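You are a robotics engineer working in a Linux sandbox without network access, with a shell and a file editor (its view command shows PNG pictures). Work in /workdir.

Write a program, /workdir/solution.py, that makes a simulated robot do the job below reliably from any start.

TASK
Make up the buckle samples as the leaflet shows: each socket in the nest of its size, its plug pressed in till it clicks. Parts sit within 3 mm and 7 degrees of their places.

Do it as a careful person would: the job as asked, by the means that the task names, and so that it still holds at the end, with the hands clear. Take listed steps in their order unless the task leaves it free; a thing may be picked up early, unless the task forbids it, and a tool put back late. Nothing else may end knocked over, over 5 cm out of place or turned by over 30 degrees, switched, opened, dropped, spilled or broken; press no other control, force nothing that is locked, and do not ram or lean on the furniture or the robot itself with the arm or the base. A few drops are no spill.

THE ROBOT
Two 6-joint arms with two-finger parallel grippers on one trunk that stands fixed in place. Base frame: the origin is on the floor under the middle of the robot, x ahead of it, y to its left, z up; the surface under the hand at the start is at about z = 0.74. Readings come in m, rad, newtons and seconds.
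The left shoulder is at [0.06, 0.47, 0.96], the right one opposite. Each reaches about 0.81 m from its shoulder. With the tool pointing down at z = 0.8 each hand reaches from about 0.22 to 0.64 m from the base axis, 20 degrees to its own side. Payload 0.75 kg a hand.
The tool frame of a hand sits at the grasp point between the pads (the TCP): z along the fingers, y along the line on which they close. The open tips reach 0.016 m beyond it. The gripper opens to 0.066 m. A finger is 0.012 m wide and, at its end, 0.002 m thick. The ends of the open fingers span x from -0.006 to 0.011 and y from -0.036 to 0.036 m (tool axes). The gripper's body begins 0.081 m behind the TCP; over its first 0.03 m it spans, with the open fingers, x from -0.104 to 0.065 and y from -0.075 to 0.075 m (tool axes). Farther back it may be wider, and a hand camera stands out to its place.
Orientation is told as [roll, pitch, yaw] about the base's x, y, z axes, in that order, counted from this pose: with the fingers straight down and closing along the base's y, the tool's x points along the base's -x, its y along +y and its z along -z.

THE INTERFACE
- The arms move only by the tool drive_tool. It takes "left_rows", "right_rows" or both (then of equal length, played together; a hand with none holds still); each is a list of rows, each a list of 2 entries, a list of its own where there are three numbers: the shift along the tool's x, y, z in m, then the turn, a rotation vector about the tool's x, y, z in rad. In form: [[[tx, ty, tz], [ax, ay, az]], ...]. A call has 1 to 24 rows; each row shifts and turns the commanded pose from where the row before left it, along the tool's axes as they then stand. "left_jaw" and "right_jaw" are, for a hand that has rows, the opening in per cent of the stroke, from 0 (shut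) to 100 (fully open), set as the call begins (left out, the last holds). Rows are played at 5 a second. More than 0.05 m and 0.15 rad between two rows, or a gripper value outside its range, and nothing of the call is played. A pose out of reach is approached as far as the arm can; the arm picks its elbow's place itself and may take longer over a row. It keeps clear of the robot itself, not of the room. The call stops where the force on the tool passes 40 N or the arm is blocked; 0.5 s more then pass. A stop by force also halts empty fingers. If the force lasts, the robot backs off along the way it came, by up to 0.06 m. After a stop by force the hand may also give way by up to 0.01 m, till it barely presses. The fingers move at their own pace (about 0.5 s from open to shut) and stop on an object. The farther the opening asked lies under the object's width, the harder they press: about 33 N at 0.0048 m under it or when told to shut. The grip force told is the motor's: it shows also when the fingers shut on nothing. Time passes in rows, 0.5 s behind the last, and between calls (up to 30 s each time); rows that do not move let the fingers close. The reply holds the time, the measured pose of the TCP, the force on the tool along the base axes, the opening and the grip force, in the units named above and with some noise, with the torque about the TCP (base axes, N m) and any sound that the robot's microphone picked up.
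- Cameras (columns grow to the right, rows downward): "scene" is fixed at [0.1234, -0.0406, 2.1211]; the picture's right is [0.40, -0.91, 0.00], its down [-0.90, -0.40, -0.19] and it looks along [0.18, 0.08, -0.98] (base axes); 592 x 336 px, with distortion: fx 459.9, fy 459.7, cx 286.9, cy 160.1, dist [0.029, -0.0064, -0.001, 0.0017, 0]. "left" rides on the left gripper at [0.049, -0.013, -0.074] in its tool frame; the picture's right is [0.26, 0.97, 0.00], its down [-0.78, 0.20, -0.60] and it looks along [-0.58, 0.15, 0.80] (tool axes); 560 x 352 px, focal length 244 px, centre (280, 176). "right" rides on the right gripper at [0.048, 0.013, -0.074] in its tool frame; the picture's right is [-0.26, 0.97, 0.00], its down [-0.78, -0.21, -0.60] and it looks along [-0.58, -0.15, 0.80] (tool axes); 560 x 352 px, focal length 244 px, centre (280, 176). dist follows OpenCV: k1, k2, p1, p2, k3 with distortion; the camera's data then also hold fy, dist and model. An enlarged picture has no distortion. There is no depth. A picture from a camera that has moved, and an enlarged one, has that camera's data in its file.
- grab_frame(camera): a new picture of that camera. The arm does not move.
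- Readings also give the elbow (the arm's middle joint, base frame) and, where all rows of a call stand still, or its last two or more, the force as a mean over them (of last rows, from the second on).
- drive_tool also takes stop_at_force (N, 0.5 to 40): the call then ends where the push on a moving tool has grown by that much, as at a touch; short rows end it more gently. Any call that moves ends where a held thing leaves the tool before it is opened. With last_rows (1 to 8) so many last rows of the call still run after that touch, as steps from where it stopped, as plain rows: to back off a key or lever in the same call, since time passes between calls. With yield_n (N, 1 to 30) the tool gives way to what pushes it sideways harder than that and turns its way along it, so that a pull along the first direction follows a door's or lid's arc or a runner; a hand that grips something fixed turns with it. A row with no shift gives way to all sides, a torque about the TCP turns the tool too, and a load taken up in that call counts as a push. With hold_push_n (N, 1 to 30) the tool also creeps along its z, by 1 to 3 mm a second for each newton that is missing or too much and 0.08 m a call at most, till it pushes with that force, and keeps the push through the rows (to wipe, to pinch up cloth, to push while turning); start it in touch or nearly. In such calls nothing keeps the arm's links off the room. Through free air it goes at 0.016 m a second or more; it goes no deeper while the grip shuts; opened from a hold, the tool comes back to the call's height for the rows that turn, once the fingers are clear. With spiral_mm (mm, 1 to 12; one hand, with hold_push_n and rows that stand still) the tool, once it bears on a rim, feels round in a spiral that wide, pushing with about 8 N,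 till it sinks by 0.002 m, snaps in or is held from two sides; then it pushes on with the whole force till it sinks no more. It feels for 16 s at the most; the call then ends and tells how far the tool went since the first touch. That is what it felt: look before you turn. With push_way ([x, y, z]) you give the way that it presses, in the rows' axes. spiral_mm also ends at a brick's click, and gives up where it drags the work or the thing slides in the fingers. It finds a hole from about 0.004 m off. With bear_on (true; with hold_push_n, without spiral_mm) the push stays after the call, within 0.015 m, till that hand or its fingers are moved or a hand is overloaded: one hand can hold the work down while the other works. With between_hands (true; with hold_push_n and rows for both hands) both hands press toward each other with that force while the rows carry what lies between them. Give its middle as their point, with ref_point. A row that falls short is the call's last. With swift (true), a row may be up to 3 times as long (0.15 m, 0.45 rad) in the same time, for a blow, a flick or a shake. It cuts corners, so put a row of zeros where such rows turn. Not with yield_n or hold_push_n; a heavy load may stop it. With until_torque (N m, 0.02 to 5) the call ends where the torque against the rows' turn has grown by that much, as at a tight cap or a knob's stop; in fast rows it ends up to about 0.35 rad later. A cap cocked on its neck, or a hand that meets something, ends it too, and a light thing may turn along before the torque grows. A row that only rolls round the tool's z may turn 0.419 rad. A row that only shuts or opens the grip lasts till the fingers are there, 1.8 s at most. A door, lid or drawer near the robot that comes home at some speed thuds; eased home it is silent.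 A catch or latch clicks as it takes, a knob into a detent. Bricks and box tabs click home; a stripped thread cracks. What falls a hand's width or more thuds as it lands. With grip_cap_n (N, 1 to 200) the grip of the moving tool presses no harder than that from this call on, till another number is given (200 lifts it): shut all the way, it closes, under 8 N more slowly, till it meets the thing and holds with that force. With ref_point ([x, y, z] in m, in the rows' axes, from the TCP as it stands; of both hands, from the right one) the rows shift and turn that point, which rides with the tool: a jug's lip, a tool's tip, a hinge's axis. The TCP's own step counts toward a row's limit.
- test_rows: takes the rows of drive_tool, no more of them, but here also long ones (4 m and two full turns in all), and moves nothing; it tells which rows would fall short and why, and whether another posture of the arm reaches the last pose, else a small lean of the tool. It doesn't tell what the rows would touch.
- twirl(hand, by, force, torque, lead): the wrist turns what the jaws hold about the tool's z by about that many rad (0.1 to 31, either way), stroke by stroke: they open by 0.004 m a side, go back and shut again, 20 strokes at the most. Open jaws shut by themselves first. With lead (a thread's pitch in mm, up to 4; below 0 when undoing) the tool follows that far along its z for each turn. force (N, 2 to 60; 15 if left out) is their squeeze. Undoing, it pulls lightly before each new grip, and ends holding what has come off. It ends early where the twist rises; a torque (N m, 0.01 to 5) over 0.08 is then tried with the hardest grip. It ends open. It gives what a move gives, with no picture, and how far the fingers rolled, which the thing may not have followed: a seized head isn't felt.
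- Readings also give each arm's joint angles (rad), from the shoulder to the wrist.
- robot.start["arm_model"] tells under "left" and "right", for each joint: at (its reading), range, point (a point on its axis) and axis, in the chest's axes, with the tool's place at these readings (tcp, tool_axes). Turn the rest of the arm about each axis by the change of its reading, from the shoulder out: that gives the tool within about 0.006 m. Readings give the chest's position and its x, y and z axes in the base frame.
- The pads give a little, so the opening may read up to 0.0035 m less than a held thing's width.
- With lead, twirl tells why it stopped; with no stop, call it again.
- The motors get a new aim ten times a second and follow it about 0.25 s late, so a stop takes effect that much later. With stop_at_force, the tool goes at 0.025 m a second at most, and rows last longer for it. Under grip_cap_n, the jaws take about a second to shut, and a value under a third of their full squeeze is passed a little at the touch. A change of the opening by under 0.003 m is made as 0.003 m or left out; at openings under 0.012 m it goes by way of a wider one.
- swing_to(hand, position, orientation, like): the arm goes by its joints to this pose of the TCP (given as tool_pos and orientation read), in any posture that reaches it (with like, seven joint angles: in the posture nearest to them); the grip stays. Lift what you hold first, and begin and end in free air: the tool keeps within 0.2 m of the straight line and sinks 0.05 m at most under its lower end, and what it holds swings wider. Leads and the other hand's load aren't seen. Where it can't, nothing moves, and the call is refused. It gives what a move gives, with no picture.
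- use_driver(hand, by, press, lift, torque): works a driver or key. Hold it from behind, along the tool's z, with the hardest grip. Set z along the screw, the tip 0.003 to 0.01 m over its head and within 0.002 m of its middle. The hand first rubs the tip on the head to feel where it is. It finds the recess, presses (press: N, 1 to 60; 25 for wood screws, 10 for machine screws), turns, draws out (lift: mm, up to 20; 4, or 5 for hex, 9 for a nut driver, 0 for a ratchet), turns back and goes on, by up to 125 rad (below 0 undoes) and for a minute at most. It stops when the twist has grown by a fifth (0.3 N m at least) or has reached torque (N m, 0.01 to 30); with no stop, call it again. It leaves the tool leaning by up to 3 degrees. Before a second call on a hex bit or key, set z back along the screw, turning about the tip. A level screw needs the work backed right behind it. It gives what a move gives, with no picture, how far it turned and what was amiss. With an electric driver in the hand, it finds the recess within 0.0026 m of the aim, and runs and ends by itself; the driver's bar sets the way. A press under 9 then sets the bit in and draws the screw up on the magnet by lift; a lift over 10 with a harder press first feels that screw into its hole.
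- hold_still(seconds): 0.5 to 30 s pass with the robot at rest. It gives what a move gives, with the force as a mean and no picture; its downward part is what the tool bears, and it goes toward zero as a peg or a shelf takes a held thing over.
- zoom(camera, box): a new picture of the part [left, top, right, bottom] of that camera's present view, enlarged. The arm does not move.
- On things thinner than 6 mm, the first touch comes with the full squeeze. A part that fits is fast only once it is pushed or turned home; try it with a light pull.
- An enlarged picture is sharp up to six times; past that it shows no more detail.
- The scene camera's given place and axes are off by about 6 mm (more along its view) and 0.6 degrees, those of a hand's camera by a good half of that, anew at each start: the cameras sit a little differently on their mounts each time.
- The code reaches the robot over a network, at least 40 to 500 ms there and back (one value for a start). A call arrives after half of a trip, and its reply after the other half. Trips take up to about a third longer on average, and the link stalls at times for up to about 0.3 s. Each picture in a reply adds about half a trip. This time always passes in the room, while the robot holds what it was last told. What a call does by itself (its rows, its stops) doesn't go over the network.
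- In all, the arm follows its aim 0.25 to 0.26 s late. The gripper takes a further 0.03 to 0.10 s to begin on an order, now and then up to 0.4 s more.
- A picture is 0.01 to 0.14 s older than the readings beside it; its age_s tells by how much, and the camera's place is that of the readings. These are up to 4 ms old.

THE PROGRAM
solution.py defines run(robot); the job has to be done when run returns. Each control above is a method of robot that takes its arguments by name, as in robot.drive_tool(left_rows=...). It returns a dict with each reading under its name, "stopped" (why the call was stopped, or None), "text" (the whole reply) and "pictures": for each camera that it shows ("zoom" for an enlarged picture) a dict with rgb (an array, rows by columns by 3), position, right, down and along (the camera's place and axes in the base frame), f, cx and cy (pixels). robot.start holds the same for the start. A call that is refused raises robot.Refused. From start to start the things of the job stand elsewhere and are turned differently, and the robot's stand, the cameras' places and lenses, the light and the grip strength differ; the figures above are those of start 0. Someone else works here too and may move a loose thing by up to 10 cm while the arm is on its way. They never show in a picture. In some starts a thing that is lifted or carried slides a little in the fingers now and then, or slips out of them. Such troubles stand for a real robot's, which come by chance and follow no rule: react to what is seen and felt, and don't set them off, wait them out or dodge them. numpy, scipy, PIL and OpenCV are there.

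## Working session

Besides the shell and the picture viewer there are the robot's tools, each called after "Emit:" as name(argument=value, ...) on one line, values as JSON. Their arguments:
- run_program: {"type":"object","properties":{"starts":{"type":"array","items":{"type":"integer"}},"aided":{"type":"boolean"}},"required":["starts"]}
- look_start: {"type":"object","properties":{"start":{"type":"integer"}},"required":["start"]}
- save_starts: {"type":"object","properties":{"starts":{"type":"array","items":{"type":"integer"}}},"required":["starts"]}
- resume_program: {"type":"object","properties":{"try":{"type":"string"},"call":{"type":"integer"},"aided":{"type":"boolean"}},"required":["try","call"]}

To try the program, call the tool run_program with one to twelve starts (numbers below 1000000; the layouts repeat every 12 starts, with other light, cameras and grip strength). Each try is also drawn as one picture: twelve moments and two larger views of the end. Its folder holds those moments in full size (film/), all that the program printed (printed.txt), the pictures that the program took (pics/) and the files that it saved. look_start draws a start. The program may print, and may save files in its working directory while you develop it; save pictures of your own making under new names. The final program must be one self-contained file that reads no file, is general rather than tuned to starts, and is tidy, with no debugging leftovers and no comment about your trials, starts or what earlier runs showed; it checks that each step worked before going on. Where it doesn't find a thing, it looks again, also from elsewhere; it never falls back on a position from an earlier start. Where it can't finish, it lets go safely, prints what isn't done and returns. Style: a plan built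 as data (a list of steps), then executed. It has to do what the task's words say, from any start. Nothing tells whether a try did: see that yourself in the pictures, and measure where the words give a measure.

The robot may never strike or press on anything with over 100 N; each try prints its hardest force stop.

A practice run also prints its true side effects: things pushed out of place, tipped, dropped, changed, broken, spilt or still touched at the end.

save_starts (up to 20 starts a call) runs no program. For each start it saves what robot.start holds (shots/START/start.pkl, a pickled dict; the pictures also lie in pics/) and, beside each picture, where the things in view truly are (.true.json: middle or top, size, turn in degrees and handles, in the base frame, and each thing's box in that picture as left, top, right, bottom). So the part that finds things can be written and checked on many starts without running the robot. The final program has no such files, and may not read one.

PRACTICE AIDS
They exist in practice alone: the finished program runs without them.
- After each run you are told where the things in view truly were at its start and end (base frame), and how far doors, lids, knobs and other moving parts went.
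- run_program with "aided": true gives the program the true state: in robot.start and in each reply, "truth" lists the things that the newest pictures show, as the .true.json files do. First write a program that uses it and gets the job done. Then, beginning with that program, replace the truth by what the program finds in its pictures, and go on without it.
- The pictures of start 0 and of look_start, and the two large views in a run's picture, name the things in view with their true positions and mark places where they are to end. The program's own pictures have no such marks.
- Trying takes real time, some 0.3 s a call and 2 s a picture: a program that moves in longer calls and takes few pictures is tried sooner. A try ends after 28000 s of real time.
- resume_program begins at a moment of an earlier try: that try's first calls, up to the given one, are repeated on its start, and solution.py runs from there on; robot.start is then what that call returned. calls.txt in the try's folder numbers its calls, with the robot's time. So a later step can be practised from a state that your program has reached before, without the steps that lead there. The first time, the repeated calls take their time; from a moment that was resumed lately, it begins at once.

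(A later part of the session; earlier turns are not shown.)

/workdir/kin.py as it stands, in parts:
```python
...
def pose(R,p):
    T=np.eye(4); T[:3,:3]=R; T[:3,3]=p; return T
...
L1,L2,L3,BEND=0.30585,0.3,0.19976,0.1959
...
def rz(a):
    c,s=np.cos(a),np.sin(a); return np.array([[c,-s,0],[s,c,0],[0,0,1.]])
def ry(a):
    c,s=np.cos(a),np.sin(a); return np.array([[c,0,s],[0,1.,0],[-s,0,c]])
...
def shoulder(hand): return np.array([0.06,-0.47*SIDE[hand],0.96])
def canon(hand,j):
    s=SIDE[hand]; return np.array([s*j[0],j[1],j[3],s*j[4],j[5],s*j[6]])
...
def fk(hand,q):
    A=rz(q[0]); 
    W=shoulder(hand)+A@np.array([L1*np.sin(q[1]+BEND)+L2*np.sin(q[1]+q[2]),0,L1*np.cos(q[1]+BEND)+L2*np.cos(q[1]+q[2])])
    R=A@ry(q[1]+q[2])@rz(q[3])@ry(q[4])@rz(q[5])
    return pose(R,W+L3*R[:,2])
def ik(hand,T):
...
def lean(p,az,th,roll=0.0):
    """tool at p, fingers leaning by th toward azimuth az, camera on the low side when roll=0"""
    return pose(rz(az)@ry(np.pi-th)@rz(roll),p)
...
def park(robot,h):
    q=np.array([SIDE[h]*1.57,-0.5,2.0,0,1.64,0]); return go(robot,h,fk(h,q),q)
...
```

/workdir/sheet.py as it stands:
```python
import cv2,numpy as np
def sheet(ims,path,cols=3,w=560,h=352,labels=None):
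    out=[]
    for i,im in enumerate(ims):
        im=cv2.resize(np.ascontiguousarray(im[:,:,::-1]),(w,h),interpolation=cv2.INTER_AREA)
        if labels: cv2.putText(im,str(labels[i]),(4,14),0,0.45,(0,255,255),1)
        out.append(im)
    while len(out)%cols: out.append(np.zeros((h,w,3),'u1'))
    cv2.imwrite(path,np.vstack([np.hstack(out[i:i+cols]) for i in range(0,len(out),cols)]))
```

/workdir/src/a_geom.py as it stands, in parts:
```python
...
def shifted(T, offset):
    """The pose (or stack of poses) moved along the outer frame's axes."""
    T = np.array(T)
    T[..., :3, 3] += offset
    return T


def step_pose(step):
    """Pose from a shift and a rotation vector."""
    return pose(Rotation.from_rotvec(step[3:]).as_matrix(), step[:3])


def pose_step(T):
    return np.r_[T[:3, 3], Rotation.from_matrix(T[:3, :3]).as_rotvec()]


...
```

```bash
cd /workdir; cat kin.py dev.py build.sh m5.py; cat solution.py; nproc; free -g
```

```text
import numpy as np
from scipy.spatial.transform import Rotation as Rot
R0=np.diag([-1.,1.,-1.])
def pose(R,p):
    T=np.eye(4); T[:3,:3]=R; T[:3,3]=p; return T
def from_reading(r,hand):
    return pose(Rot.from_euler('xyz',r[hand+'_orientation']).as_matrix()@R0, r[hand+'_tool_pos'])
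def to_rpy(T):
    return Rot.from_matrix(T[:3,:3]@R0.T).as_euler('xyz')
def cam_pose(p):
    R=np.array([p['right'],p['down'],p['along']]).T
    U,_,V=np.linalg.svd(R)
    return pose(U@V,p['position'])
SIDE={'left':-1.0,'right':1.0}
L1,L2,L3,BEND=0.30585,0.3,0.19976,0.1959
LO=np.array([-3.054,-1.815,0.035,-3.054,-1.832,-3.054]); HI=np.array([3.054,1.2217,3.106,3.054,2.199,3.054])
def rz(a):
    c,s=np.cos(a),np.sin(a); return np.array([[c,-s,0],[s,c,0],[0,0,1.]])
def ry(a):
    c,s=np.cos(a),np.sin(a); return np.array([[c,0,s],[0,1.,0],[-s,0,c]])
def rx(a):
    c,s=np.cos(a),np.sin(a); return np.array([[1.,0,0],[0,c,-s],[0,s,c]])
def shoulder(hand): return np.array([0.06,-0.47*SIDE[hand],0.96])
def canon(hand,j):
    s=SIDE[hand]; return np.array([s*j[0],j[1],j[3],s*j[4],j[5],s*j[6]])
def uncanon(hand,q):
    s=SIDE[hand]; return [float(v) for v in (s*q[0],q[1],0,q[2],s*q[3],q[4],s*q[5])]
def fk(hand,q):
    A=rz(q[0]); 
    W=shoulder(hand)+A@np.array([L1*np.sin(q[1]+BEND)+L2*np.sin(q[1]+q[2]),0,L1*np.cos(q[1]+BEND)+L2*np.cos(q[1]+q[2])])
    R=A@ry(q[1]+q[2])@rz(q[3])@ry(q[4])@rz(q[5])
    return pose(R,W+L3*R[:,2])
def ik(hand,T):
    W=T[:3,3]-L3*T[:3,2]-shoulder(hand)
    r=np.hypot(W[0],W[1]); d=np.linalg.norm(W)
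    c=(d*d-L1*L1-L2*L2)/(2*L1*L2)
    if abs(c)>1: return None
    e=np.arccos(c)
    up=np.arctan2(r,W[2])-np.arctan2(L2*np.sin(e),L1+L2*np.cos(e))
    q=[np.arctan2(W[1],W[0]),up-BEND,e+BEND]
    M=(rz(q[0])@ry(q[1]+q[2])).T@T[:3,:3]
    q+= [np.arctan2(M[1,2],M[0,2]),np.arccos(np.clip(M[2,2],-1,1)),np.arctan2(M[2,1],-M[2,0])]
    return np.array(q)
def lean(p,az,th,roll=0.0):
    """tool at p, fingers leaning by th toward azimuth az, camera on the low side when roll=0"""
    return pose(rz(az)@ry(np.pi-th)@rz(roll),p)
def project(p,X):
    C=np.linalg.inv(cam_pose(p)); Y=np.asarray(X)@C[:3,:3].T+C[:3,3]
    return np.stack([p['cx']+p['f']*Y[...,0]/Y[...,2],p['cy']+p.get('fy',p['f'])*Y[...,1]/Y[...,2]],-1),Y[...,2]
def go(robot,h,T,q=None):
    q=ik(h,T) if q is None else q
    return robot.swing_to(hand=h,position=T[:3,3].tolist(),orientation=to_rpy(T).tolist(),like=uncanon(h,q))
def park(robot,h):
    q=np.array([SIDE[h]*1.57,-0.5,2.0,0,1.64,0]); return go(robot,h,fk(h,q),q)
def zoom_at(robot,cam,X,size,p=None):
    p=p or robot.grab_frame(camera=cam)['pictures'][cam]
    c,d=project(p,X); H,W=p['rgb'].shape[:2]; s=min(p['f']*size/d/2,H/2-1); t=s*W/H
    c=np.clip(c,[t,s],[W-t,H-s])
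    return robot.zoom(camera=cam,box=[int(c[0]-t),int(c[1]-s),int(c[0]+t),int(c[1]+s)])['pictures']['zoom']
import glob,pickle,json
for _f in sorted(glob.glob('/workdir/src/*.py')): exec(compile(open(_f).read(),_f,'exec'))
from sheet import sheet
np.set_printoptions(precision=3,suppress=True,linewidth=170)
def overlay(view,items,covers=(),k=1):
    im=cv2.resize(view.rgb,None,fx=k,fy=k,interpolation=cv2.INTER_CUBIC)
    for i,(shape,T) in enumerate(items):
        ids=visible_edges(shape,T,view,covers,MM)
        for p in view.project(apply(T,shape.points[ids]))[0]:
            cv2.circle(im,tuple(int(v) for v in np.round(((p+0.5)*k-0.5)*8)),6,[(255,255,0),(255,0,255),(0,255,0),(0,255,255)][i%4],-1,cv2.LINE_8,3)
    return im
def rectify(view,T,axis,level,ur,vr,res,grid=5,gamma=0.7):
    us=np.arange(ur[0],ur[1],res); vs=np.arange(vr[1],vr[0],-res); U,V=np.meshgrid(us,vs)
    P=np.insert(np.stack([U,V],-1),axis,level,axis=-1)*MM
    im=sample(view.rgb,view.project(apply(T,P))[0]); im=(255*(im/255.)**gamma).astype('u1')
    for a in np.arange(np.ceil(ur[0]/grid)*grid,ur[1],grid):
        x=int(round((a-ur[0])/res)); cv2.putText(im,'%d'%a,(x-8,10),0,0.33,(255,255,0))
        for b in np.arange(np.ceil(vr[0]/grid)*grid,vr[1],grid):
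            cv2.circle(im,(x,int(round((vr[1]-b)/res))),1,(255,255,0),-1)
    for b in np.arange(np.ceil(vr[0]/grid)*grid,vr[1],grid): cv2.putText(im,'%d'%b,(0,int((vr[1]-b)/res)+4),0,0.33,(255,255,0))
    return im
#!/bin/bash
# usage: build.sh exp.py  -> solution.py that imports dev modules
( echo "import sys; sys.path.insert(0,'/workdir')"; cat $1 ) > solution.py
from dev import *
import kin,time
F=fixture_shape(); S=fingers_shape(66)
res=[]
for st in (0,3):
  D=pickle.load(open(f'runs/012_start{st}/data.pkl','rb'))
  for h in HANDS:
    d=[x for x in D if x['h']==h]
    M=pose(np.array([[0.256*-kin.SIDE[h],0.9666,0],[-0.776,0.2055*-kin.SIDE[h],-0.596],[-0.5765,0.153*-kin.SIDE[h],0.8026]]).T,(0.0485,0.0129*kin.SIDE[h],-0.0739))
    U,_,V=np.linalg.svd(M[:3,:3]); M[:3,:3]=U@V
    f=search_pose(S,[View(d[0]['cal'],M)],np.eye(4),spread(3.5,0.35)); M=inv(f.pose)@M; print(st,h,'cal',f.score,M[:3,3]*1000)
    TF=pose(rot(2,-90*DEG),(0.541-0.0084,0,0.751)); t0=time.time(); sc=[]
    for x in d:
        T=kin.from_reading(x['r1'],h); x['T']=T
        if x['p'] is not None:
            prior=inv(T)@TF; A=adjoint(inv(prior)@pose(p=(0,0,-0.08))); cov=A@spread(6,2.5)@A.T
            f=search_pose(F,[View(x['p'],M)],prior,cov,S.solids); x['true']=TF@inv(f.pose); x['score']=f.score; sc.append(f.score)
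        x.pop('p'); x.pop('cal'); x['st']=st; res.append(x)
    print(np.round(sc,2),time.time()-t0)
pickle.dump(res,open('my/armerr.pkl','wb'))
import sys; sys.path.insert(0,'/workdir')
from kin import *
import pickle, cv2
def run(robot):
    out=[]; rng=np.random.default_rng(1)
    for h,o in (('left','right'),('right','left')):
        park(robot,o)
        s=-SIDE[h]
        T=lean([0.42,0.15*s,0.92],-0.6*s,0.1); q=ik(h,T); go(robot,h,T)
        r=robot.hold_still(seconds=0.5)
        cal=robot.zoom(camera=h,box=[140,70,420,246])['pictures']['zoom']
        n=0
        while n<22:
            az=rng.uniform(-1.6,0.1)*s; th=rng.uniform(0,0.8)
            T2=lean([rng.uniform(0.47,0.56),s*rng.uniform(-0.02,0.15),rng.uniform(0.84,0.88)],az,th); q2=ik(h,T2)
            if q2 is None or q2[1]>1.19 or q2[2]<0.4: continue
            n+=1
            for small in (0,1,2):
                if small: q2=q+rng.normal(0,0.006,6)
                N=max(2,int(np.ceil(np.abs(q2-q).max()/0.08)))
                Ts=[fk(h,q+(q2-q)*k/N) for k in range(N+1)]
                D=[np.linalg.inv(a)@b for a,b in zip(Ts,Ts[1:])]
                rows=[[d[:3,3].tolist(),Rot.from_matrix(d[:3,:3]).as_rotvec().tolist()] for d in D]
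                for i in range(0,len(rows),24): r=robot.drive_tool(**{h+'_rows':rows[i:i+24]})
                r1=robot.hold_still(seconds=0.6)
                p=robot.grab_frame(camera=h)['pictures'][h] if small<2 else None
                r.pop('pictures'); r1.pop('pictures'); r.pop('truth',0); r1.pop('truth',0)
                out.append(dict(h=h,q0=q,q=q2,r=r,r1=r1,p=p,cal=cal if n==1 else None,small=small)); q=q2
                if r['stopped']: print(r['stopped'])
        T=fk(h,q); T[2,3]+=0.1; go(robot,h,T)
    pickle.dump(out,open('data.pkl','wb'))
2
               total        used        free      shared  buff/cache   available
Mem:               3           0           3           0           0           3
Swap:              0           0           0
```

```bash
cd /workdir; cat > m6.py <<'E'
from dev import *
import kin
D=pickle.load(open('my/armerr.pkl','rb'))
for st in (0,3):
  for h in HANDS:
    d=[x for x in D if x['st']==st and x['h']==h]
    print(st,h)
    for x in d[:15]:
        qr=kin.canon(h,x['r'][h+'_joint angles']); q1=kin.canon(h,x['r1'][h+'_joint angles'])
        print(x['small'],np.round((x['q']-x['q0'])*1000).astype(int),np.round((q1-x['q'])*1000).astype(int),np.round((q1-qr)*1000).astype(int), np.round((kin.ik(h,x['true'])-kin.ik(h,x['T']))*1000).astype(int) if 'true' in x else '')
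E
python3 m6.py
```

```text
0 left
0 [   95    26   432  -969 -1084  1158] [ -5  11  -2  25   1 -26] [ 2  0  0 -5 -2  4] [  15    0    5 -196    5  175]
1 [ 3 -3  3  2  2  0] [-7 14  3 -5  0  5] [ 1  0  2 -3  1  3] [  15   -1    6 -171    6  149]
2 [ 3 -4 -1 -3  4  0] [ -4  18   4  22   2 -12] [  0   0   0  10   2 -10] 
0 [ -52  312 -766  914 1020 -774] [ 8  8 24 -3 -8  8] [ 0  2 -2  2  2  0] [ 12 -11  21 -34 -14  11]
1 [  8   6 -16 -11  -1  -3] [ 0  9 21  2  2  5] [ 0  0  0 -2  0  0] [ 12 -10  20 -35 -14  14]
2 [ 1  1 13 -7 -2 12] [-1 10  9  4  4 -6] [0 0 0 0 0 0] 
0 [-153  -23  103  443 -546 -837] [ 1 35  2 -3  0  6] [ 0  0  3  1 -7  0] [ 11  -9  21 -14 -16  -8]
1 [-1  1  0 -3  4  5] [ 2 35  4 -1 -1 -2] [0 0 0 0 0 0] [ 12  -9  22 -15 -18  -6]
2 [ 2 -5  4 -3  5 -6] [ 0 36  6 -5 -7  7] [0 0 0 0 0 0] 
0 [ -93  108  -74  355  186 -652] [ 6  5 24 -2 -5  4] [ 0  0 -2  6  0 -2] [ 12  -6  16 -17  -8  -7]
1 [ 2 -6 -7  1 -3  1] [ 5 15 15 -9  2  6] [0 0 0 0 0 0] [ 12  -8  19 -16 -10  -8]
2 [  5 -10   2   7  -2  -5] [  0  25   8 -13   5  11] [ 0  0 -2  0  0  0] 
0 [ 296   94 -422 -740  729 1217] [-3 11 16  2  1 -2] [ 0  0 -2  0  2  3] [ 11 -14  24 -32 -10  10]
1 [ -1  -3   5   1 -10  -7] [-2 16 10  0  9  2] [0 0 0 0 0 0] [ 11 -11  17 -33  -4  10]
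2 [ 5  4 -4  0  3  3] [-8 15  9  0  4  0] [0 0 0 0 0 0] 
0 right
0 [  30  268 -213 -271 -157  833] [ -6   8  18   8  -2 -10] [ 2  0 -2  0 -1  2] [ 16  -4  15 -36 -16  55]
1 [ -1  -2  -1 -10   1   1] [-6 12  9 12  7 -7] [0 0 0 0 0 0] [ 16  -4  15 -37 -17  56]
2 [-5  4 -8 -3 -3 12] [-1 12 14  2  3 -5] [ 0  4 -4  0  3  0] 
0 [ -306   -15   282  1370  -387 -2584] [  7  27   3 -10  -1   3] [ 0  0  0  0  0 -2] [ 14  -3  13  -4 -14  14]
1 [-7  6  5 -4  5  1] [ 6 20  0 -9  1 -1] [ 0  0  2 -1  0  0] [ 14  -4  15  -3 -17  14]
2 [-1  0 -1  4  2 -2] [  7  20   2 -13  -1   1] [0 0 0 0 0 0] 
0 [ 235  -53 -123 -916 -144 1369] [ -5  34  19   1   2 -10] [ 0  0 -3 -2  0  1] [ 17  -3  14 -45 -22  60]
1 [-3 10  1 -1 -4  4] [-2 23 16 -3  2 -1] [ 0  0 -2  0  0  0] [ 18  -3  14 -48 -23  63]
2 [ 0 -7 -7 -3 -4  7] [ 0 29 18  4  8 -7] [ 0 -1  0  0  0  0] 
0 [ -95   78 -133   20  447 -353] [ 6  3 22 -5 -3  7] [ 0  0 -1  0  0 -2] [ 18  -7  18 -38 -24  53]
1 [-3 -5 -1  1 11  0] [ 5 10 19  0  0  1] [ 0  0 -2  0  0  0] [ 19  -8  20 -39 -25  55]
2 [ 8 11  0 10  4 -3] [-3  6 18 -2  2  0] [0 0 0 0 0 0] 
0 [ -66  -61   31  214 -120 -261] [ 4 35  7 -6  4  5] [-2 -2  1  2  0 -1] [ 16  -6  14 -32 -18  48]
1 [ 3 -5  0 -9  2  4] [ 2 32 13  0 -4  1] [0 0 0 0 0 0] [ 16  -7  14 -35 -17  52]
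2 [ 1  2  4 -4 -1  3] [ 1 30 10 -2  0 -2] [ 0  0  0  0 -2  0] 
3 left
0 [   95    26   432  -969 -1084  1158] [ -4   9   0  67   8 -70] [ 0  0  2 -3 -2  3] [  -3   -6   13 -216  -23  192]
1 [ 3 -3  3  2  2  0] [ -5  12  -1  65   7 -70] [0 0 0 0 0 0] [  -2   -6   13 -232  -21  209]
2 [ 3 -4 -1 -3  4  0] [ -6  16   0  71   3 -75] [0 0 0 0 0 0] 
0 [ -52  312 -766  914 1020 -774] [ 9  8 19 -3  1 11] [ 0  0 -2  2  2 -2] [ -2 -23  45 -18 -52  -2]
1 [  8   6 -16 -11  -1  -3] [ 1 10 16  6  5  5] [0 0 0 0 0 0] [ -2 -26  50 -21 -55   0]
2 [ 1  1 13 -7 -2 12] [ 0 12  6  1  4 -2] [ 0  4  0 -1  7  4] 
0 [-153  -23  103  443 -546 -837] [  5  31  -7 -11  14  15] [ 0  0  1  2 -2  0] [ -6 -18  34  16 -39 -41]
1 [-1  1  0 -3  4  5] [ 6 31 -1 -8  6  7] [0 0 0 0 0 2] [ -6 -17  36  20 -41 -45]
2 [ 2 -5  4 -3  5 -6] [ 4 35  6 -3  0  9] [ 0 -1  2 -1  2  0] 
0 [ -93  108  -74  355  186 -652] [ 6 10 15 -4  0 10] [ 0  1 -4 -2  4  0] [ -5 -16  33   9 -34 -41]
1 [ 2 -6 -7  1 -3  1] [ 5 16 15 -5 -3  8] [0 0 0 0 0 0] [ -5 -17  34  10 -35 -40]
2 [  5 -10   2   7  -2  -5] [ 0 26 13 -1 -1  6] [ 0  0  0  2 -1 -1] 
0 [ 296   94 -422 -740  729 1217] [-4 16  8  0 -1 -5] [ 0  0  0  0 -5  0] [  0 -33  61 -22 -50  -4]
1 [ -1  -3   5   1 -10  -7] [-3 19  8  1 -1  2] [ 0  0  3  1 -3  0] [ -1 -35  64 -21 -53  -5]
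2 [ 5  4 -4  0  3  3] [-9 17 10  1 -1  0] [ 0  2 -2  0  0  0] 
3 right
0 [  30  268 -213 -271 -157  833] [-3  6 15  3  8 -3] [ 0  0 -1 -2  0  2] [ 15  14 -14 -62  20  96]
1 [ -1  -2  -1 -10   1   1] [-3  9 14  5  2  0] [0 0 0 0 0 0] [ 16  14 -13 -62  20  98]
2 [-5  4 -8 -3 -3 12] [ 2  8 16  6  3 -8] [0 0 0 0 0 0] 
0 [ -306   -15   282  1370  -387 -2584] [ 6 30  4 -6 -1  7] [ 0  0  1  4 -2 -3] [ 17  13 -14 -56  15  92]
1 [-7  6  5 -4  5  1] [ 6 23  5 -2 -6  0] [-1  0  0  0  0  0] [ 17  12 -16 -60  16  99]
2 [-1  0 -1  4  2 -2] [ 7 23  9 -6 -8  2] [0 0 2 0 0 0] 
0 [ 235  -53 -123 -916 -144 1369] [ -5  34  20   5   0 -10] [ 0 -2  0 -2  0  0] [ 17  14 -12 -77  15 112]
1 [-3 10  1 -1 -4  4] [  0  23  16 -13   4  11] [2 0 0 0 0 0] [ 16  15 -15 -72  18 107]
2 [ 0 -7 -7 -3 -4  7] [ 0 30 18 -2  8  5] [0 0 0 0 0 0] 
0 [ -95   78 -133   20  447 -353] [ 7  7 22 -1 -3  5] [ 0  0  0  2  1 -4] [ 19  13 -15 -67  19 104]
1 [-3 -5 -1  1 11  0] [  7  13  23  -3 -12   1] [0 1 0 0 0 0] [ 19  13 -15 -69  20 108]
2 [ 8 11  0 10  4 -3] [-1  4 20 -2 -6  0] [0 0 2 0 0 0] 
0 [ -66  -61   31  214 -120 -261] [ 4 35  2 -6  7 -1] [  0  -2   0  12  -4 -14] [ 19  10 -10 -65  13 104]
1 [ 3 -5  0 -9  2  4] [ 2 37  4  3  6 -5] [ 0 -2  0  0  0  0] [ 19  10  -9 -66  12 104]
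2 [ 1  2  4 -4 -1  3] [ 1 31 10 -8 -3 -1] [ 0  0  0 -1  0  0] 
```

```bash
cd /workdir; cat > m7.py <<'E'
from dev import *
import kin
from kin import rz,ry,L1,L2,L3,BEND
from scipy.optimize import least_squares
D=[x for x in pickle.load(open('my/armerr.pkl','rb'))]
# quantisation
qs=np.array([kin.ik(x['h'],x['T']) for x in D]); print((qs[:12]/(2*np.pi/4096))%1)
D=[x for x in D if 'true' in x]
def frames(h,q):
    S=kin.shoulder(h); A=rz(q[0]); E=S+A@np.array([L1*np.sin(q[1]+BEND),0,L1*np.cos(q[1]+BEND)])
    B=A@ry(q[1]+q[2]); W=E+L2*B[:,2]; C=B@rz(q[3]); Dd=C@ry(q[4]); R=Dd@rz(q[5])
    return [S,S,E,E,W,W],[UP,A[:,1],A[:,1],B[:,2],C[:,1],Dd[:,2]],R,W,E,S
def torque(h,q):
    P,Ax,R,W,E,S=frames(h,q)
    ms=[(1,0.8,(S+E)/2),(2,0.35,E+(W-E)*0.3),(3,0.4,E+(W-E)*.8),(5,0.7,W+R@np.array([-0.01,0,0.08]))]
    return np.array([sum(np.cross(c-P[j],[0,0,-9.81*m])@Ax[j] for k,m,c in ms if k>=j) for j in range(6)])
for x in D:
    x['qr']=kin.ik(x['h'],x['T']); x['tau']=torque(x['h'],x['qr']); x['k']=[(0,'left'),(0,'right'),(3,'left'),(3,'right')].index((x['st'],x['h']))
print(np.array([x['tau'] for x in D]).std(0),np.array([x['tau'] for x in D]).mean(0))
def res(p,mode,show=False):
    off=p[:24].reshape(4,6); mnt=p[24:48].reshape(4,6); fx=p[48:54].reshape(2,3); c=p[54:78].reshape(4,6); b=p[78:102].reshape(4,6)
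    out=[]
    for x in D:
        k=x['k']; q=x['qr']+off[k]+(mode>0)*c[k]*x['tau']+(mode>1)*b[k]*np.tanh(x['tau']/0.03)
        T=kin.fk(x['h'],q)@step_pose(mnt[k]); f=fx[k//2]
        tr=pose(p=(0.54+f[0],f[1],0))@pose(rot(2,f[2]))@pose(p=(-0.54,0,0))@x['true']
        out.append(pose_step(inv(T)@tr)*[1000,1000,1000,200,200,200])
    out=np.array(out)
    if show: return out
    return np.r_[out.ravel(),off.ravel()/0.03,(mnt/[.001,.001,.001,.006,.006,.006]).ravel(),fx.ravel()/0.005,c.ravel()/0.05,b.ravel()/0.02]
for mode in (0,1,2):
    r=least_squares(res,np.zeros(102),args=(mode,),loss='soft_l1',max_nfev=8); p=r.x
    o=res(p,mode,True); print(mode,o.std(0),np.abs(o).max(0))
    for n,a in (('off',p[:24].reshape(4,6)),('mnt',p[24:48].reshape(4,6)),('fx',p[48:54].reshape(2,3)),('c',p[54:78].reshape(4,6)),('b',p[78:102].reshape(4,6))): print(n,np.round(a*1000,1).tolist())
E
time python3 m7.py
```

```text
[[0.463 0.013 0.189 0.659 0.36  0.128]
 [0.211 0.104 0.016 0.667 0.406 0.584]
 [0.059 0.672 0.592 0.716 0.016 0.812]
 [0.242 0.456 0.021 0.807 0.468 0.381]
 [0.231 0.424 0.047 0.622 0.489 0.699]
 [0.335 0.189 0.892 0.973 0.278 0.948]
 [0.001 0.781 0.372 0.046 0.21  0.054]
 [0.299 0.429 0.335 0.602 0.503 0.744]
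 [0.508 0.587 0.782 0.865 0.041 0.854]
 [0.735 0.031 0.611 0.473 0.302 0.005]
 [0.394 0.873 0.262 0.889 0.11  0.569]
 [0.642 0.803 0.341 0.76  0.007 0.53 ]]
[0.    0.636 0.178 0.154 0.094 0.001] [ 0.     7.732  3.247 -0.004  0.161  0.   ]
0 [1.17  2.365 1.417 3.063 3.695 3.188] [ 4.518  6.329  4.597 11.093  9.891 11.668]
off [[3.1, -1.2, -1.4, -9.1, 0.2, -3.3], [-0.5, -0.0, -0.3, -2.1, -1.0, 4.0], [-0.8, -2.9, -3.8, -7.1, -6.4, -3.7], [-5.3, 3.7, 1.8, -3.3, 1.2, 5.3]]
mnt [[-0.7, 1.4, 1.0, 2.6, -1.1, -3.2], [0.7, 5.2, 1.1, 2.8, -0.1, 4.0], [1.4, -0.7, 1.2, 1.0, -4.0, -3.6], [-1.4, 2.3, 2.8, 2.9, 2.1, 5.3]]
fx [[3.0, -2.8, 2.1], [2.8, -0.2, 1.0]]
c [[0.0, 0.0, 0.0, 0.0, 0.0, 0.0], [0.0, 0.0, 0.0, 0.0, 0.0, 0.0], [0.0, 0.0, 0.0, 0.0, 0.0, 0.0], [0.0, 0.0, 0.0, 0.0, 0.0, 0.0]]
b [[0.0, 0.0, 0.0, 0.0, 0.0, 0.0], [0.0, 0.0, 0.0, 0.0, 0.0, 0.0], [0.0, 0.0, 0.0, 0.0, 0.0, 0.0], [0.0, 0.0, 0.0, 0.0, 0.0, 0.0]]
1 [1.603 1.827 1.442 3.401 4.341 5.022] [ 5.884  7.114  5.044 12.204 10.675 14.696]
off [[0.7, -0.0, 0.0, -1.0, 0.1, -0.5], [0.4, 0.0, 0.0, -0.0, -0.1, 0.5], [-0.7, -0.1, -0.2, -1.0, -0.6, -0.5], [-0.3, 0.1, -0.1, -0.3, 0.0, 0.6]]
mnt [[0.2, 0.7, 0.1, 0.3, -0.1, -0.5], [0.3, 1.7, 0.2, 0.4, -0.0, 0.5], [0.5, -1.3, 0.3, 0.1, -0.5, -0.5], [-0.8, 0.5, 0.5, 0.3, 0.2, 0.6]]
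fx [[1.2, -1.6, 0.4], [1.3, 0.2, -0.1]]
c [[0.0, -0.2, 0.1, -0.0, 0.0, 0.0], [-0.0, 0.2, 0.1, 0.0, -0.0, 0.0], [-0.0, -0.4, -0.6, -0.0, -0.1, 0.0], [0.0, 0.9, -0.2, -0.0, 0.0, 0.0]]
b [[0.0, 0.0, 0.0, 0.0, 0.0, 0.0], [0.0, 0.0, 0.0, 0.0, 0.0, 0.0], [0.0, 0.0, 0.0, 0.0, 0.0, 0.0], [0.0, 0.0, 0.0, 0.0, 0.0, 0.0]]
2 [1.607 1.824 1.44  3.392 4.335 5.025] [ 5.882  7.108  5.049 12.207 10.693 14.697]
off [[0.7, -0.0, 0.0, -0.9, 0.1, -0.5], [0.4, 0.0, 0.0, -0.0, -0.1, 0.5], [-0.7, -0.1, -0.2, -1.0, -0.6, -0.5], [-0.3, 0.1, -0.1, -0.3, 0.0, 0.6]]
mnt [[0.2, 0.7, 0.1, 0.3, -0.1, -0.5], [0.3, 1.7, 0.2, 0.4, -0.0, 0.5], [0.5, -1.3, 0.3, 0.1, -0.5, -0.5], [-0.8, 0.5, 0.5, 0.3, 0.2, 0.6]]
fx [[1.2, -1.6, 0.4], [1.4, 0.2, -0.1]]
c [[0.0, -0.2, 0.1, -0.0, 0.0, 0.0], [-0.0, 0.2, 0.1, 0.0, -0.0, 0.0], [-0.0, -0.4, -0.6, -0.0, -0.1, 0.0], [0.0, 0.9, -0.2, -0.0, 0.0, 0.0]]
b [[0.0, -0.0, 0.0, -0.2, 0.2, 0.0], [0.0, 0.0, 0.0, 0.0, -0.2, 0.0], [-0.0, -0.1, -0.2, -0.1, -0.5, 0.0], [-0.0, 0.1, -0.1, 0.0, -0.1, 0.0]]
real	0m24.128s
user	0m25.286s
sys	0m0.082s
```

```bash
cd /workdir; sed -i "s/,loss='soft_l1',max_nfev=8/,method='lm',max_nfev=420/" m7.py; time python3 m7.py | tail -19
```

```text
[0.    0.636 0.178 0.154 0.094 0.001] [ 0.     7.732  3.247 -0.004  0.161  0.   ]
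0 [0.435 0.618 0.618 0.923 0.752 0.411] [1.068 2.173 2.389 3.867 2.805 1.577]
off [[13.7, -0.5, -3.4, -32.1, 4.9, 12.0], [10.3, -2.0, 1.2, -29.8, -5.8, 41.6], [-6.4, 5.1, -14.8, -16.0, -14.6, -0.6], [4.7, -0.1, 4.9, -58.8, 15.3, 92.4]]
mnt [[0.3, -0.1, 1.1, -0.4, -4.6, 0.5], [0.4, 0.1, 2.0, 1.0, -0.3, 1.7], [0.4, -0.1, 1.2, 2.2, -1.6, -0.0], [-0.2, -0.6, 1.9, 1.8, 0.8, 3.7]]
fx [[2.5, -0.4, 0.5], [2.8, -6.6, -10.9]]
c [[0.0, 0.0, 0.0, 0.0, 0.0, 0.0], [0.0, 0.0, 0.0, 0.0, 0.0, 0.0], [0.0, 0.0, 0.0, 0.0, 0.0, 0.0], [0.0, 0.0, 0.0, 0.0, 0.0, 0.0]]
b [[0.0, 0.0, 0.0, 0.0, 0.0, 0.0], [0.0, 0.0, 0.0, 0.0, 0.0, 0.0], [0.0, 0.0, 0.0, 0.0, 0.0, 0.0], [0.0, 0.0, 0.0, 0.0, 0.0, 0.0]]
1 [0.408 0.637 0.52  0.884 0.702 0.354] [1.278 2.392 2.157 3.55  2.483 1.149]
off [[12.7, 7.2, -4.2, -32.3, 5.0, 11.5], [9.6, 13.6, -31.3, -30.2, -7.6, 41.8], [-7.2, 13.8, -17.0, -16.3, -14.3, -1.1], [4.1, 14.0, -25.1, -59.3, 12.4, 92.3]]
mnt [[-0.1, -0.1, 1.0, -0.6, -5.7, 0.5], [-0.3, 0.0, 2.0, 0.7, -2.7, 1.7], [-0.1, -0.1, 1.1, 2.0, -2.8, -0.0], [-0.8, -0.7, 1.9, 1.3, -1.0, 3.7]]
fx [[2.4, -1.3, -0.0], [2.8, -7.3, -11.0]]
c [[0.0, -0.8, -0.3, 9.9, 7.3, -1.5], [0.0, -2.4, 11.8, 9.9, 2.0, 1.9], [0.0, -1.0, 0.1, 10.8, 5.9, 1.8], [0.0, -2.1, 10.7, 5.8, 8.7, 2.3]]
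b [[0.0, 0.0, 0.0, 0.0, 0.0, 0.0], [0.0, 0.0, 0.0, 0.0, 0.0, 0.0], [0.0, 0.0, 0.0, 0.0, 0.0, 0.0], [0.0, 0.0, 0.0, 0.0, 0.0, 0.0]]
2 [0.403 0.636 0.514 0.876 0.702 0.354] [1.223 2.439 2.143 3.518 2.435 1.177]
off [[12.9, 5.7, -3.9, -32.4, 5.3, 11.6], [9.5, 10.6, -23.9, -29.9, -6.5, 41.4], [-7.0, 10.1, -12.5, -16.3, -14.2, -1.0], [3.9, 10.8, -19.9, -59.0, 13.8, 91.8]]
mnt [[-0.2, -0.1, 0.9, -0.7, -5.8, 0.5], [-0.4, 0.0, 1.9, 0.7, -2.7, 1.7], [-0.2, -0.1, 1.1, 2.0, -3.1, -0.0], [-0.8, -0.7, 1.9, 1.4, -0.9, 3.7]]
fx [[2.6, -1.2, 0.1], [3.0, -7.2, -10.8]]
c [[0.0, -0.9, 0.1, 4.4, 8.1, -0.8], [0.0, -2.5, 12.6, 6.7, 4.2, 1.6], [0.0, -1.0, 0.4, 9.5, 5.9, 1.3], [0.0, -2.3, 11.7, 5.4, 11.2, 1.6]]
b [[0.0, 2.5, -1.7, 1.1, -0.5, -4.2], [0.0, 4.7, -10.6, 0.9, -1.5, 8.3], [0.0, 4.5, -5.5, 0.6, 0.0, 7.0], [0.0, 4.8, -8.9, 0.3, -1.8, 8.6]]
real	0m32.946s
user	0m32.970s
sys	0m0.087s
```

```bash
cd /workdir; cat > m8.py <<'E'
from dev import *
import kin
for st in range(12):
    s=pickle.load(open(f'shots/{st}/start.pkl','rb'))
    if st==0: print(s.keys()); print(s['arm_model']['left'])
    print(st,s['chest position'],s['arm_model']['left']['joints'][1]['point'] if 'joints' in s['arm_model']['left'] else '')
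D=pickle.load(open('runs/005_start0/data.pkl','rb')); print(D['truth'][:3])
for st in range(12):
    D=pickle.load(open(f'runs/005_start{st}/data.pkl','rb'))
    print(st,' | '.join('%s %.3f %.3f %d'%(t['name'].replace(' ','')[:7],t['centre'][0],t['centre'][1],t['yaw']) for t in D['truth'] if 'web' not in t['name']))
E
python3 m8.py
```

```text
dict_keys(['stopped', 'text', 'time_s', 'left_tool_pos', 'left_orientation', 'left_ft_force', 'left_wrist_torque', 'left_grip_width', 'left_grasp_force', 'left_joint angles', 'left_elbow', 'right_tool_pos', 'right_orientation', 'right_ft_force', 'right_wrist_torque', 'right_grip_width', 'right_grasp_force', 'right_joint angles', 'right_elbow', 'chest position', 'chest axes', 'pictures', 'arm_model'])
{'at': [0.87232, 0.10524, 0.0, 1.43885, -0.0007, 1.62071, 0.86935], 'range': [[-3.05433, 3.05433], [-1.81514, 1.22173], [0.0, 0.0], [0.03491, 3.10669], [-3.05433, 3.05433], [-1.8326, 2.19911], [-3.05433, 3.05433]], 'point': [[0.06, 0.47, -0.048], [0.06, 0.47, 0.0], [0.06, 0.47, 0.0], [0.1183, 0.4005, 0.2921], [0.2469, 0.2474, 0.2975], [0.3112, 0.1709, 0.3001], [0.3097, 0.1728, 0.1954]], 'axis': [[0.0, 0.0, -1.0], [0.7658, 0.643, 0.0], [0.0, 0.0, 0.0], [0.7658, 0.643, 0.0], [-0.6428, 0.7656, -0.0268], [0.7658, 0.6431, 0.0007], [0.0143, -0.0181, 0.9997]], 'slides': [False, False, False, False, False, False, False], 'tcp': [0.3084, 0.1745, 0.1004], 'tool_axes': [[-0.9999, 0.0021, 0.0135], [0.0023, 0.9998, 0.0181], [-0.0135, 0.0181, -0.9997]]}
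0 [0.0001, -0.0, 0.9599] 
1 [-0.0, -0.0001, 0.9601] 
2 [0.0001, 0.0, 0.96] 
3 [0.0, 0.0001, 0.96] 
4 [-0.0, -0.0, 0.9601] 
5 [-0.0001, 0.0, 0.9599] 
6 [-0.0001, -0.0002, 0.96] 
7 [-0.0, -0.0002, 0.9598] 
8 [0.0, 0.0, 0.96] 
9 [0.0, -0.0, 0.9599] 
10 [-0.0, 0.0, 0.9599] 
11 [-0.0001, 0.0, 0.9598] 
[{'name': 'white buckle socket', 'centre': [0.469, 0.38, 0.76], 'size': [0.03, 0.011, 0.04], 'yaw': -75.0, 'tilt': 0, 'foot_top_z': [0.74, 0.78]}, {'name': 'red buckle socket', 'centre': [0.351, -0.051, 0.761], 'size': [0.035, 0.011, 0.042], 'yaw': 15.0, 'tilt': 0, 'foot_top_z': [0.74, 0.782]}, {'name': 'blue buckle socket', 'centre': [0.432, 0.101, 0.762], 'size': [0.042, 0.012, 0.045], 'yaw': 35.0, 'tilt': 0, 'foot_top_z': [0.74, 0.785]}]
0 whitebu 0.469 0.380 -75 | redbuck 0.351 -0.051 15 | bluebuc 0.432 0.101 35 | greenbu 0.416 -0.035 -74 | blackbu 0.622 -0.068 150 | whitebu 0.587 0.053 9 | redbuck 0.294 -0.113 38 | bluebuc 0.498 -0.265 -113 | greenbu 0.366 -0.208 -113 | blackbu 0.454 -0.246 -113
1 whitebu 0.572 0.309 37 | redbuck 0.651 -0.044 -126 | bluebuc 0.417 0.047 42 | greenbu 0.371 0.083 -86 | blackbu 0.632 0.269 72 | whitebu 0.396 -0.315 134 | redbuck 0.477 -0.071 -5 | bluebuc 0.677 -0.281 -86 | greenbu 0.533 -0.290 -86 | blackbu 0.629 -0.284 -86
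2 whitebu 0.607 0.077 -16 | redbuck 0.388 0.151 -53 | bluebuc 0.458 0.097 -90 | greenbu 0.643 0.026 -9 | blackbu 0.329 0.273 25 | whitebu 0.706 -0.212 -85 | redbuck 0.354 -0.006 29 | bluebuc 0.561 -0.257 -74 | greenbu 0.422 -0.295 -74 | blackbu 0.514 -0.270 -74
3 whitebu 0.430 -0.019 54 | redbuck 0.438 0.129 158 | bluebuc 0.506 0.359 36 | greenbu 0.290 0.099 148 | blackbu 0.630 0.146 -64 | whitebu 0.621 -0.030 -165 | redbuck 0.410 -0.256 179 | bluebuc 0.661 -0.274 -102 | greenbu 0.520 -0.243 -102 | blackbu 0.614 -0.264 -102
4 whitebu 0.609 0.066 -110 | redbuck 0.377 0.191 -99 | bluebuc 0.510 0.368 -158 | greenbu 0.617 -0.029 -41 | blackbu 0.472 -0.004 112 | whitebu 0.483 -0.101 175 | redbuck 0.463 -0.361 -88 | bluebuc 0.589 -0.244 -77 | greenbu 0.449 -0.277 -77 | blackbu 0.542 -0.255 -77
5 whitebu 0.445 -0.025 40 | redbuck 0.638 0.006 -44 | bluebuc 0.344 0.075 176 | greenbu 0.613 0.089 107 | blackbu 0.287 0.212 -26 | whitebu 0.490 -0.271 85 | redbuck 0.422 0.106 121 | bluebuc 0.660 -0.174 -90 | greenbu 0.516 -0.174 -90 | blackbu 0.612 -0.174 -90
6 whitebu 0.610 0.130 150 | redbuck 0.670 0.151 143 | bluebuc 0.463 0.028 -54 | greenbu 0.370 0.274 132 | blackbu 0.352 0.129 31 | whitebu 0.383 -0.270 10 | redbuck 0.431 -0.096 -7 | bluebuc 0.646 -0.193 -65 | greenbu 0.515 -0.254 -65 | blackbu 0.602 -0.213 -65
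7 whitebu 0.374 0.113 83 | redbuck 0.663 0.412 -76 | bluebuc 0.452 0.398 -11 | greenbu 0.455 0.205 30 | blackbu 0.404 0.055 -151 | whitebu 0.636 -0.057 74 | redbuck 0.425 -0.102 -31 | bluebuc 0.633 -0.223 -88 | greenbu 0.489 -0.227 -88 | blackbu 0.585 -0.224 -88
8 whitebu 0.442 0.211 -57 | redbuck 0.317 0.389 -161 | bluebuc 0.656 0.212 -163 | greenbu 0.649 0.491 -88 | blackbu 0.316 0.160 -41 | whitebu 0.476 0.282 141 | redbuck 0.363 0.045 124 | bluebuc 0.648 -0.018 -67 | greenbu 0.515 -0.074 -67 | blackbu 0.604 -0.037 -67
9 whitebu 0.476 0.266 179 | redbuck 0.597 0.300 127 | bluebuc 0.358 0.261 176 | greenbu 0.408 0.143 -155 | blackbu 0.593 0.098 -87 | whitebu 0.450 -0.174 -60 | redbuck 0.432 -0.094 -103 | bluebuc 0.641 -0.369 -119 | greenbu 0.515 -0.300 -119 | blackbu 0.599 -0.346 -119
10 whitebu 0.427 -0.109 36 | redbuck 0.348 0.151 -126 | bluebuc 0.454 0.091 -60 | greenbu 0.290 0.151 -110 | blackbu 0.628 -0.130 4 | whitebu 0.498 -0.231 -91 | redbuck 0.387 -0.218 34 | bluebuc 0.610 -0.351 -101 | greenbu 0.468 -0.323 -101 | blackbu 0.563 -0.342 -101
11 whitebu 0.309 0.193 27 | redbuck 0.401 0.060 -25 | bluebuc 0.447 -0.023 112 | greenbu 0.657 0.100 96 | blackbu 0.447 0.156 -166 | whitebu 0.389 -0.117 -157 | redbuck 0.515 -0.275 -84 | bluebuc 0.683 -0.159 -82 | greenbu 0.540 -0.180 -82 | blackbu 0.635 -0.166 -82
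```

```bash
cd /workdir; cat > src/d_arm.py <<'E'


# ------------------------------------------------------------------ the arms

UPPER_ARM, FOREARM, WRIST, BEND = 0.30585, 0.3, 0.19976, 0.1959
JOINT_LOW = np.array([-3.0, -1.7, 0.2, -3.0, 0.12, -3.0])
JOINT_HIGH = np.array([3.0, 1.2217, 3.0, 3.0, 2.15, 3.0])
SAG = np.array([0.0, 0.020, 0.011, 0.0, 0.0, 0.0])
SLACK = np.array([0.005, 0.012, 0.008, 0.005, 0.004, 0.005])
TOOL_DOWN = np.diag([-1.0, 1.0, -1.0])


class Arm:
    """One arm: its kinematics, what it was last told and what it last reported."""

    def __init__(self, robot, hand):
        self.robot, self.hand = robot, hand
        self.side = 1.0 if hand == "right" else -1.0
        self.signs = np.array([self.side, 1, 1, self.side, 1, self.side])
        self.shoulder = np.add(robot.start["chest position"], robot.start["arm_model"][hand]["point"][1]).round(3)
        self.offsets = np.zeros(6)
        self.lag = SAG.copy()
        self.read(robot.start)
        self.command = self.joints - self.lag

    def links(self, q):
        """Elbow, wrist and the frames behind each joint, for joint angles or a stack of them."""
        q = np.moveaxis(np.asarray(q, float), -1, 0)
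        turret = rot(2, q[0])
        forearm = turret @ rot(1, q[1] + q[2])
        rolled = forearm @ rot(2, q[3])
        elbow = self.shoulder + UPPER_ARM * (turret @ rot(1, q[1] + BEND))[..., 2]
        return elbow, elbow + FOREARM * forearm[..., 2], (turret, forearm, rolled, rolled @ rot(1, q[4]) @ rot(2, q[5]))

    def forward(self, q):
        _, wrist, frames = self.links(q)
        T = np.zeros(wrist.shape[:-1] + (4, 4))
        T[..., :3, :3], T[..., :3, 3], T[..., 3, 3] = frames[3], wrist + WRIST * frames[3][..., 2], 1
        return T

    def inverse(self, T):
        """Joint angles for a tool pose or a stack of them; not a number where it is out of reach."""
        wrist = T[..., :3, 3] - WRIST * T[..., :3, 2] - self.shoulder
        out = np.hypot(wrist[..., 0], wrist[..., 1])
        cosine = (np.sum(wrist ** 2, axis=-1) - UPPER_ARM ** 2 - FOREARM ** 2) / (2 * UPPER_ARM * FOREARM)
        fold = np.arccos(np.where(np.abs(cosine) <= 1, cosine, np.nan))
        pitch = np.arctan2(out, wrist[..., 2]) - np.arctan2(FOREARM * np.sin(fold), UPPER_ARM + FOREARM * np.cos(fold))
        turn = np.arctan2(wrist[..., 1], wrist[..., 0])
        M = np.swapaxes(rot(2, turn) @ rot(1, pitch + fold), -1, -2) @ T[..., :3, :3]
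        return np.stack([turn, pitch - BEND, fold + BEND, np.arctan2(M[..., 1, 2], M[..., 0, 2]),
                         np.arccos(np.clip(M[..., 2, 2], -1, 1)), np.arctan2(M[..., 2, 1], -M[..., 2, 0])], axis=-1)

    def jacobian(self, q):
        """Steps of the tool, in its own axes, for steps of the joints."""
        elbow, wrist, (turret, forearm, rolled, tool) = self.links(q)
        axes = np.array([UP, turret[:, 1], turret[:, 1], forearm[:, 2], rolled[:, 1], tool[:, 2]])
        levers = wrist + WRIST * tool[:, 2] - np.array([self.shoulder, self.shoulder, elbow, wrist, wrist, wrist])
        return np.c_[np.cross(axes, levers) @ tool, axes @ tool].T

    def read(self, reply):
        """Take in a reply; the joint angles are refined with the finer reading of the tool's pose."""
        self.reply = reply
        self.opening = reply[self.hand + "_grip_width"]
        q = np.delete(reply[self.hand + "_joint angles"], 2) * self.signs
        turn = Rotation.from_euler("xyz", reply[self.hand + "_orientation"]).as_matrix()
        miss = pose_step(inv(self.forward(q)) @ pose(turn @ TOOL_DOWN, reply[self.hand + "_tool_pos"]))
        J, weight = self.jacobian(q), np.array([25, 25, 25, 1, 1, 1])
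        self.joints = q + np.linalg.solve(np.eye(6) + (J.T * weight) @ J, (J.T * weight) @ miss)

    def rows(self, commands):
        poses = self.forward(np.vstack([self.command, commands]))
        steps = [pose_step(inv(A) @ B) for A, B in zip(poses, poses[1:])]
        return [[step[:3].tolist(), step[3:].tolist()] for step in steps]

    def play(self, commands, **options):
        """Send joint commands as rows; gives the reason if the arm was stopped."""
        for first in range(0, len(commands), 24):
            part = commands[first:first + 24]
            self.read(self.robot.drive_tool(**{self.hand + "_rows": self.rows(part)}, **options))
            self.command = np.array(part[-1])
            if self.reply["stopped"]:
                return self.reply["stopped"]
        return None

    def swing(self, q):
        """Go to joint angles by an absolute command."""
        T = self.forward(q)
        self.read(self.robot.swing_to(
            hand=self.hand, position=T[:3, 3].tolist(), like=np.insert(q * self.signs, 2, 0).tolist(),
            orientation=Rotation.from_matrix(T[:3, :3] @ TOOL_DOWN).as_euler("xyz").tolist()))
        self.command = np.array(q)
E
cat > e6.py <<'E'
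from dev import *
import kin
def run(robot):
    rng=np.random.default_rng(1); log=[]
    A=Arm(robot,'left'); kin.park(robot,'right')
    for p,az,th in (([0.54,0.08,0.86],0,0.6),([0.42,0.2,0.86],-0.5,0.1)):
        A.swing(A.inverse(kin.lean(p,az,th)))
        for trial in range(6):
            goal=shifted(A.forward(A.joints),rng.normal(0,0.002 if trial%2 else 0.006,3)); qg=A.inverse(goal)
            print('trial',np.round((qg-A.joints)*1000,1))
            for it in range(4):
                d=qg-A.joints; s=np.sign(d)*(np.abs(d)>0.0004); q0=A.joints; c0=A.command
                cmd=np.where(s!=0,qg-A.lag+s*SLACK,A.command)
                A.play([cmd,cmd,cmd]); r0=A.joints
                A.read(robot.hold_still(seconds=0.5))
                moved=A.joints-q0; err=A.joints-A.command
                A.lag=np.where(np.abs(moved)>0.0005,err+np.sign(moved)*SLACK,np.clip(A.lag,err-SLACK,err+SLACK))
                print('  dc',np.round((cmd-c0)*1000,1),'mv',np.round(moved*1000,1),'late',np.round((A.joints-r0)*1000,1),'err',np.round(err*1000,1),'miss',np.round((A.forward(A.joints)-goal)[:3,3]*1000,1))
    print(A.reply['text'])
E
./build.sh e6.py
```

```text
(no output)
```

Emit:
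run_program(starts=[0])

```text
start 0: the program ran to its end; ended at 113 s after 99 calls; force stops 0; side effects: none; picture: runs/013_start0/film.png
truly, at the start (base frame, m): white buckle socket middle [0.469, 0.38, 0.76], turned -75.0 degrees; red buckle socket middle [0.351, -0.051, 0.761], turned 15.0 degrees; blue buckle socket middle [0.432, 0.101, 0.762], turned 35.0 degrees; green buckle socket middle [0.416, -0.035, 0.764], turned -74.0 degrees; black buckle socket middle [0.622, -0.068, 0.766], turned 150.0 degrees; white buckle plug middle [0.587, 0.053, 0.745], turned 9.0 degrees; red buckle plug middle [0.294, -0.113, 0.746], turned 38.0 degrees; blue buckle plug middle [0.498, -0.265, 0.778], turned -113.0 degrees; green buckle plug middle [0.366, -0.208, 0.777], turned -113.0 degrees; black buckle plug middle [0.454, -0.246, 0.774], turned -113.0 degrees; plug holder middle [0.41, -0.227, 0.758], turned -113.0 degrees; socket holder middle [0.551, 0.245, 0.748], turned -90.0 degrees
truly, at the end (base frame, m): white buckle socket middle [0.469, 0.38, 0.76], turned -75.0 degrees; red buckle socket middle [0.351, -0.051, 0.761], turned 15.0 degrees; blue buckle socket middle [0.432, 0.101, 0.762], turned 35.0 degrees; green buckle socket middle [0.416, -0.035, 0.764], turned -74.0 degrees; black buckle socket middle [0.622, -0.068, 0.766], turned 150.0 degrees; white buckle plug middle [0.587, 0.053, 0.745], turned 9.0 degrees; red buckle plug middle [0.294, -0.113, 0.746], turned 38.0 degrees; blue buckle plug middle [0.498, -0.265, 0.778], turned -113.0 degrees; green buckle plug middle [0.366, -0.208, 0.777], turned -113.0 degrees; black buckle plug middle [0.454, -0.246, 0.774], turned -113.0 degrees; socket holder middle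 [0.551, 0.245, 0.748], turned -90.0 degrees; plug holder middle [0.41, -0.227, 0.758], turned -113.0 degrees
-4.6] miss [-2.1  1.1 -0.8]
  dc [  0.    0.  -18.1  13.6 -15.6 -15.9] mv [  3.7  -0.5  -7.5   6.6 -10.8  -5.1] late [ 0.8 -0.4 -0.4 -0.1 -0.6 -0.1] err [-2.8 28.3 14.5 -2.8  5.   6.3] miss [3.4 0.  1.6]
trial [  7.   42.7 -63.7  -1.   21.    7.8]
  dc [  7.   66.2 -63.7 -11.   29.   17.8] mv [  7.9  46.1 -55.8  -8.4  14.7  13.5] late [ 0.1  0.  -0.4  0.  -0.   0. ] err [-1.9  8.2 22.5 -0.2 -9.3  2. ] miss [-2.   0.7 -3.6]
  dc [-11.  -27.4  -7.9  17.4   6.2 -15.7] mv [ -2.5  -6.2 -10.4  14.    8.8 -10.8] late [-0.1 -0.6 -0.4  0.1 -0.4 -0.1] err [ 6.6 29.4 20.  -3.6 -6.7  6.9] miss [ 0.8 -0.2  1.9]
  dc [ 11.5  26.8  18.5 -16.6 -10.6  15.1] mv [  1.    6.6   0.4 -12.3  -3.9   6.2] late [ 0.   0.4  0.3  0.  -0.2  0. ] err [-3.9  9.1  1.8  0.6 -0.1 -2. ] miss [-0.3 -1.3 -1.1]
  dc [  0.5 -27.8   2.1  15.8   9.4 -11.1] mv [ 0.  -2.7  1.4  8.4 13.9 -4.5] late [ 0.1 -0.6  0.2  0.2 -0.4 -0. ] err [-4.3 34.2  1.1 -6.8  4.4  4.6] miss [-1.7  1.7 -0.5]
trial [  8.2   4.2 -12.5  -0.8   8.1   8.7]
  dc [  8.2  28.2 -28.5 -10.8   8.1  18.7] mv [  7.5   3.2 -13.5  -3.3   4.3   9.2] late [ 0.2  0.8 -1.3  0.1  0.5  0.1] err [-5.   9.3 16.1  0.7  0.6 -4.9] miss [ 0.5 -1.4  0.8]
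  dc [  0.7   1.   17.1  12.5   3.8 -10.5] mv [ 0.4 -0.3  2.9  7.3  0.5 -3.4] late [ 0.5 -0.3  1.2 -0.2 -0.6  0.3] err [-5.3  8.   1.9 -4.5 -2.7  2.2] miss [0.5 0.4 0.2]
  dc [  0.    1.3 -17.8 -14.8   3.3  12.9] mv [ 0.6  6.4 -6.3 -8.5  5.7  8.8] late [ 0.1  0.3 -0.8  0.   0.2  0. ] err [-4.8 13.1 13.4  1.8 -0.3 -2. ] miss [ 0.1 -0.7 -1.2]
  dc [  0.  -29.1  20.5  13.7 -10.4 -15.8] mv [ 1.1 -8.8  7.7  8.1 -8.7 -2.3] late [ 0.4 -1.   1.  -0.  -0.2  0.2] err [-3.7 33.4  0.5 -3.8  1.4 11.6] miss [1.2 0.7 0.9]
time_s: 113.4
left_tool_pos: [0.4143, 0.1873, 0.848]
left_orientation: [0.004, -0.075, -0.492]
left_ft_force: [7.7, -6.1, -1.8]
left_mean force: [7.33, -6.55, -2.38]
left_wrist_torque: [0.03, 0.08, -0.03]
left_grip_width: 0.066
left_grasp_force: 0.1
left_joint angles: [0.681, 0.447, 0.0, 1.677, -0.023, 0.946, 0.201]
left_elbow: [0.2019, 0.354, 1.2051]
right_tool_pos: [0.0604, -0.263, 1.0696]
right_orientation: [-0.002, 0.014, 1.565]
right_ft_force: [0.5, 0.2, 0.2]
right_mean force: [-0.15, 0.47, 0.18]
right_wrist_torque: [-0.03, -0.03, -0.03]
right_grip_width: 0.066
right_grasp_force: 0.1
right_joint angles: [1.571, -0.494, 0.0, 2.007, -0.002, 1.642, 0.005]
right_elbow: [0.06, -0.5601, 1.2521]
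chest position: [0.0001, -0.0, 0.9599]
chest axes: [[1.0, 0.0, 0.0], [0.0, 1.0, 0.0], [0.0, 0.0, 1.0]]
```

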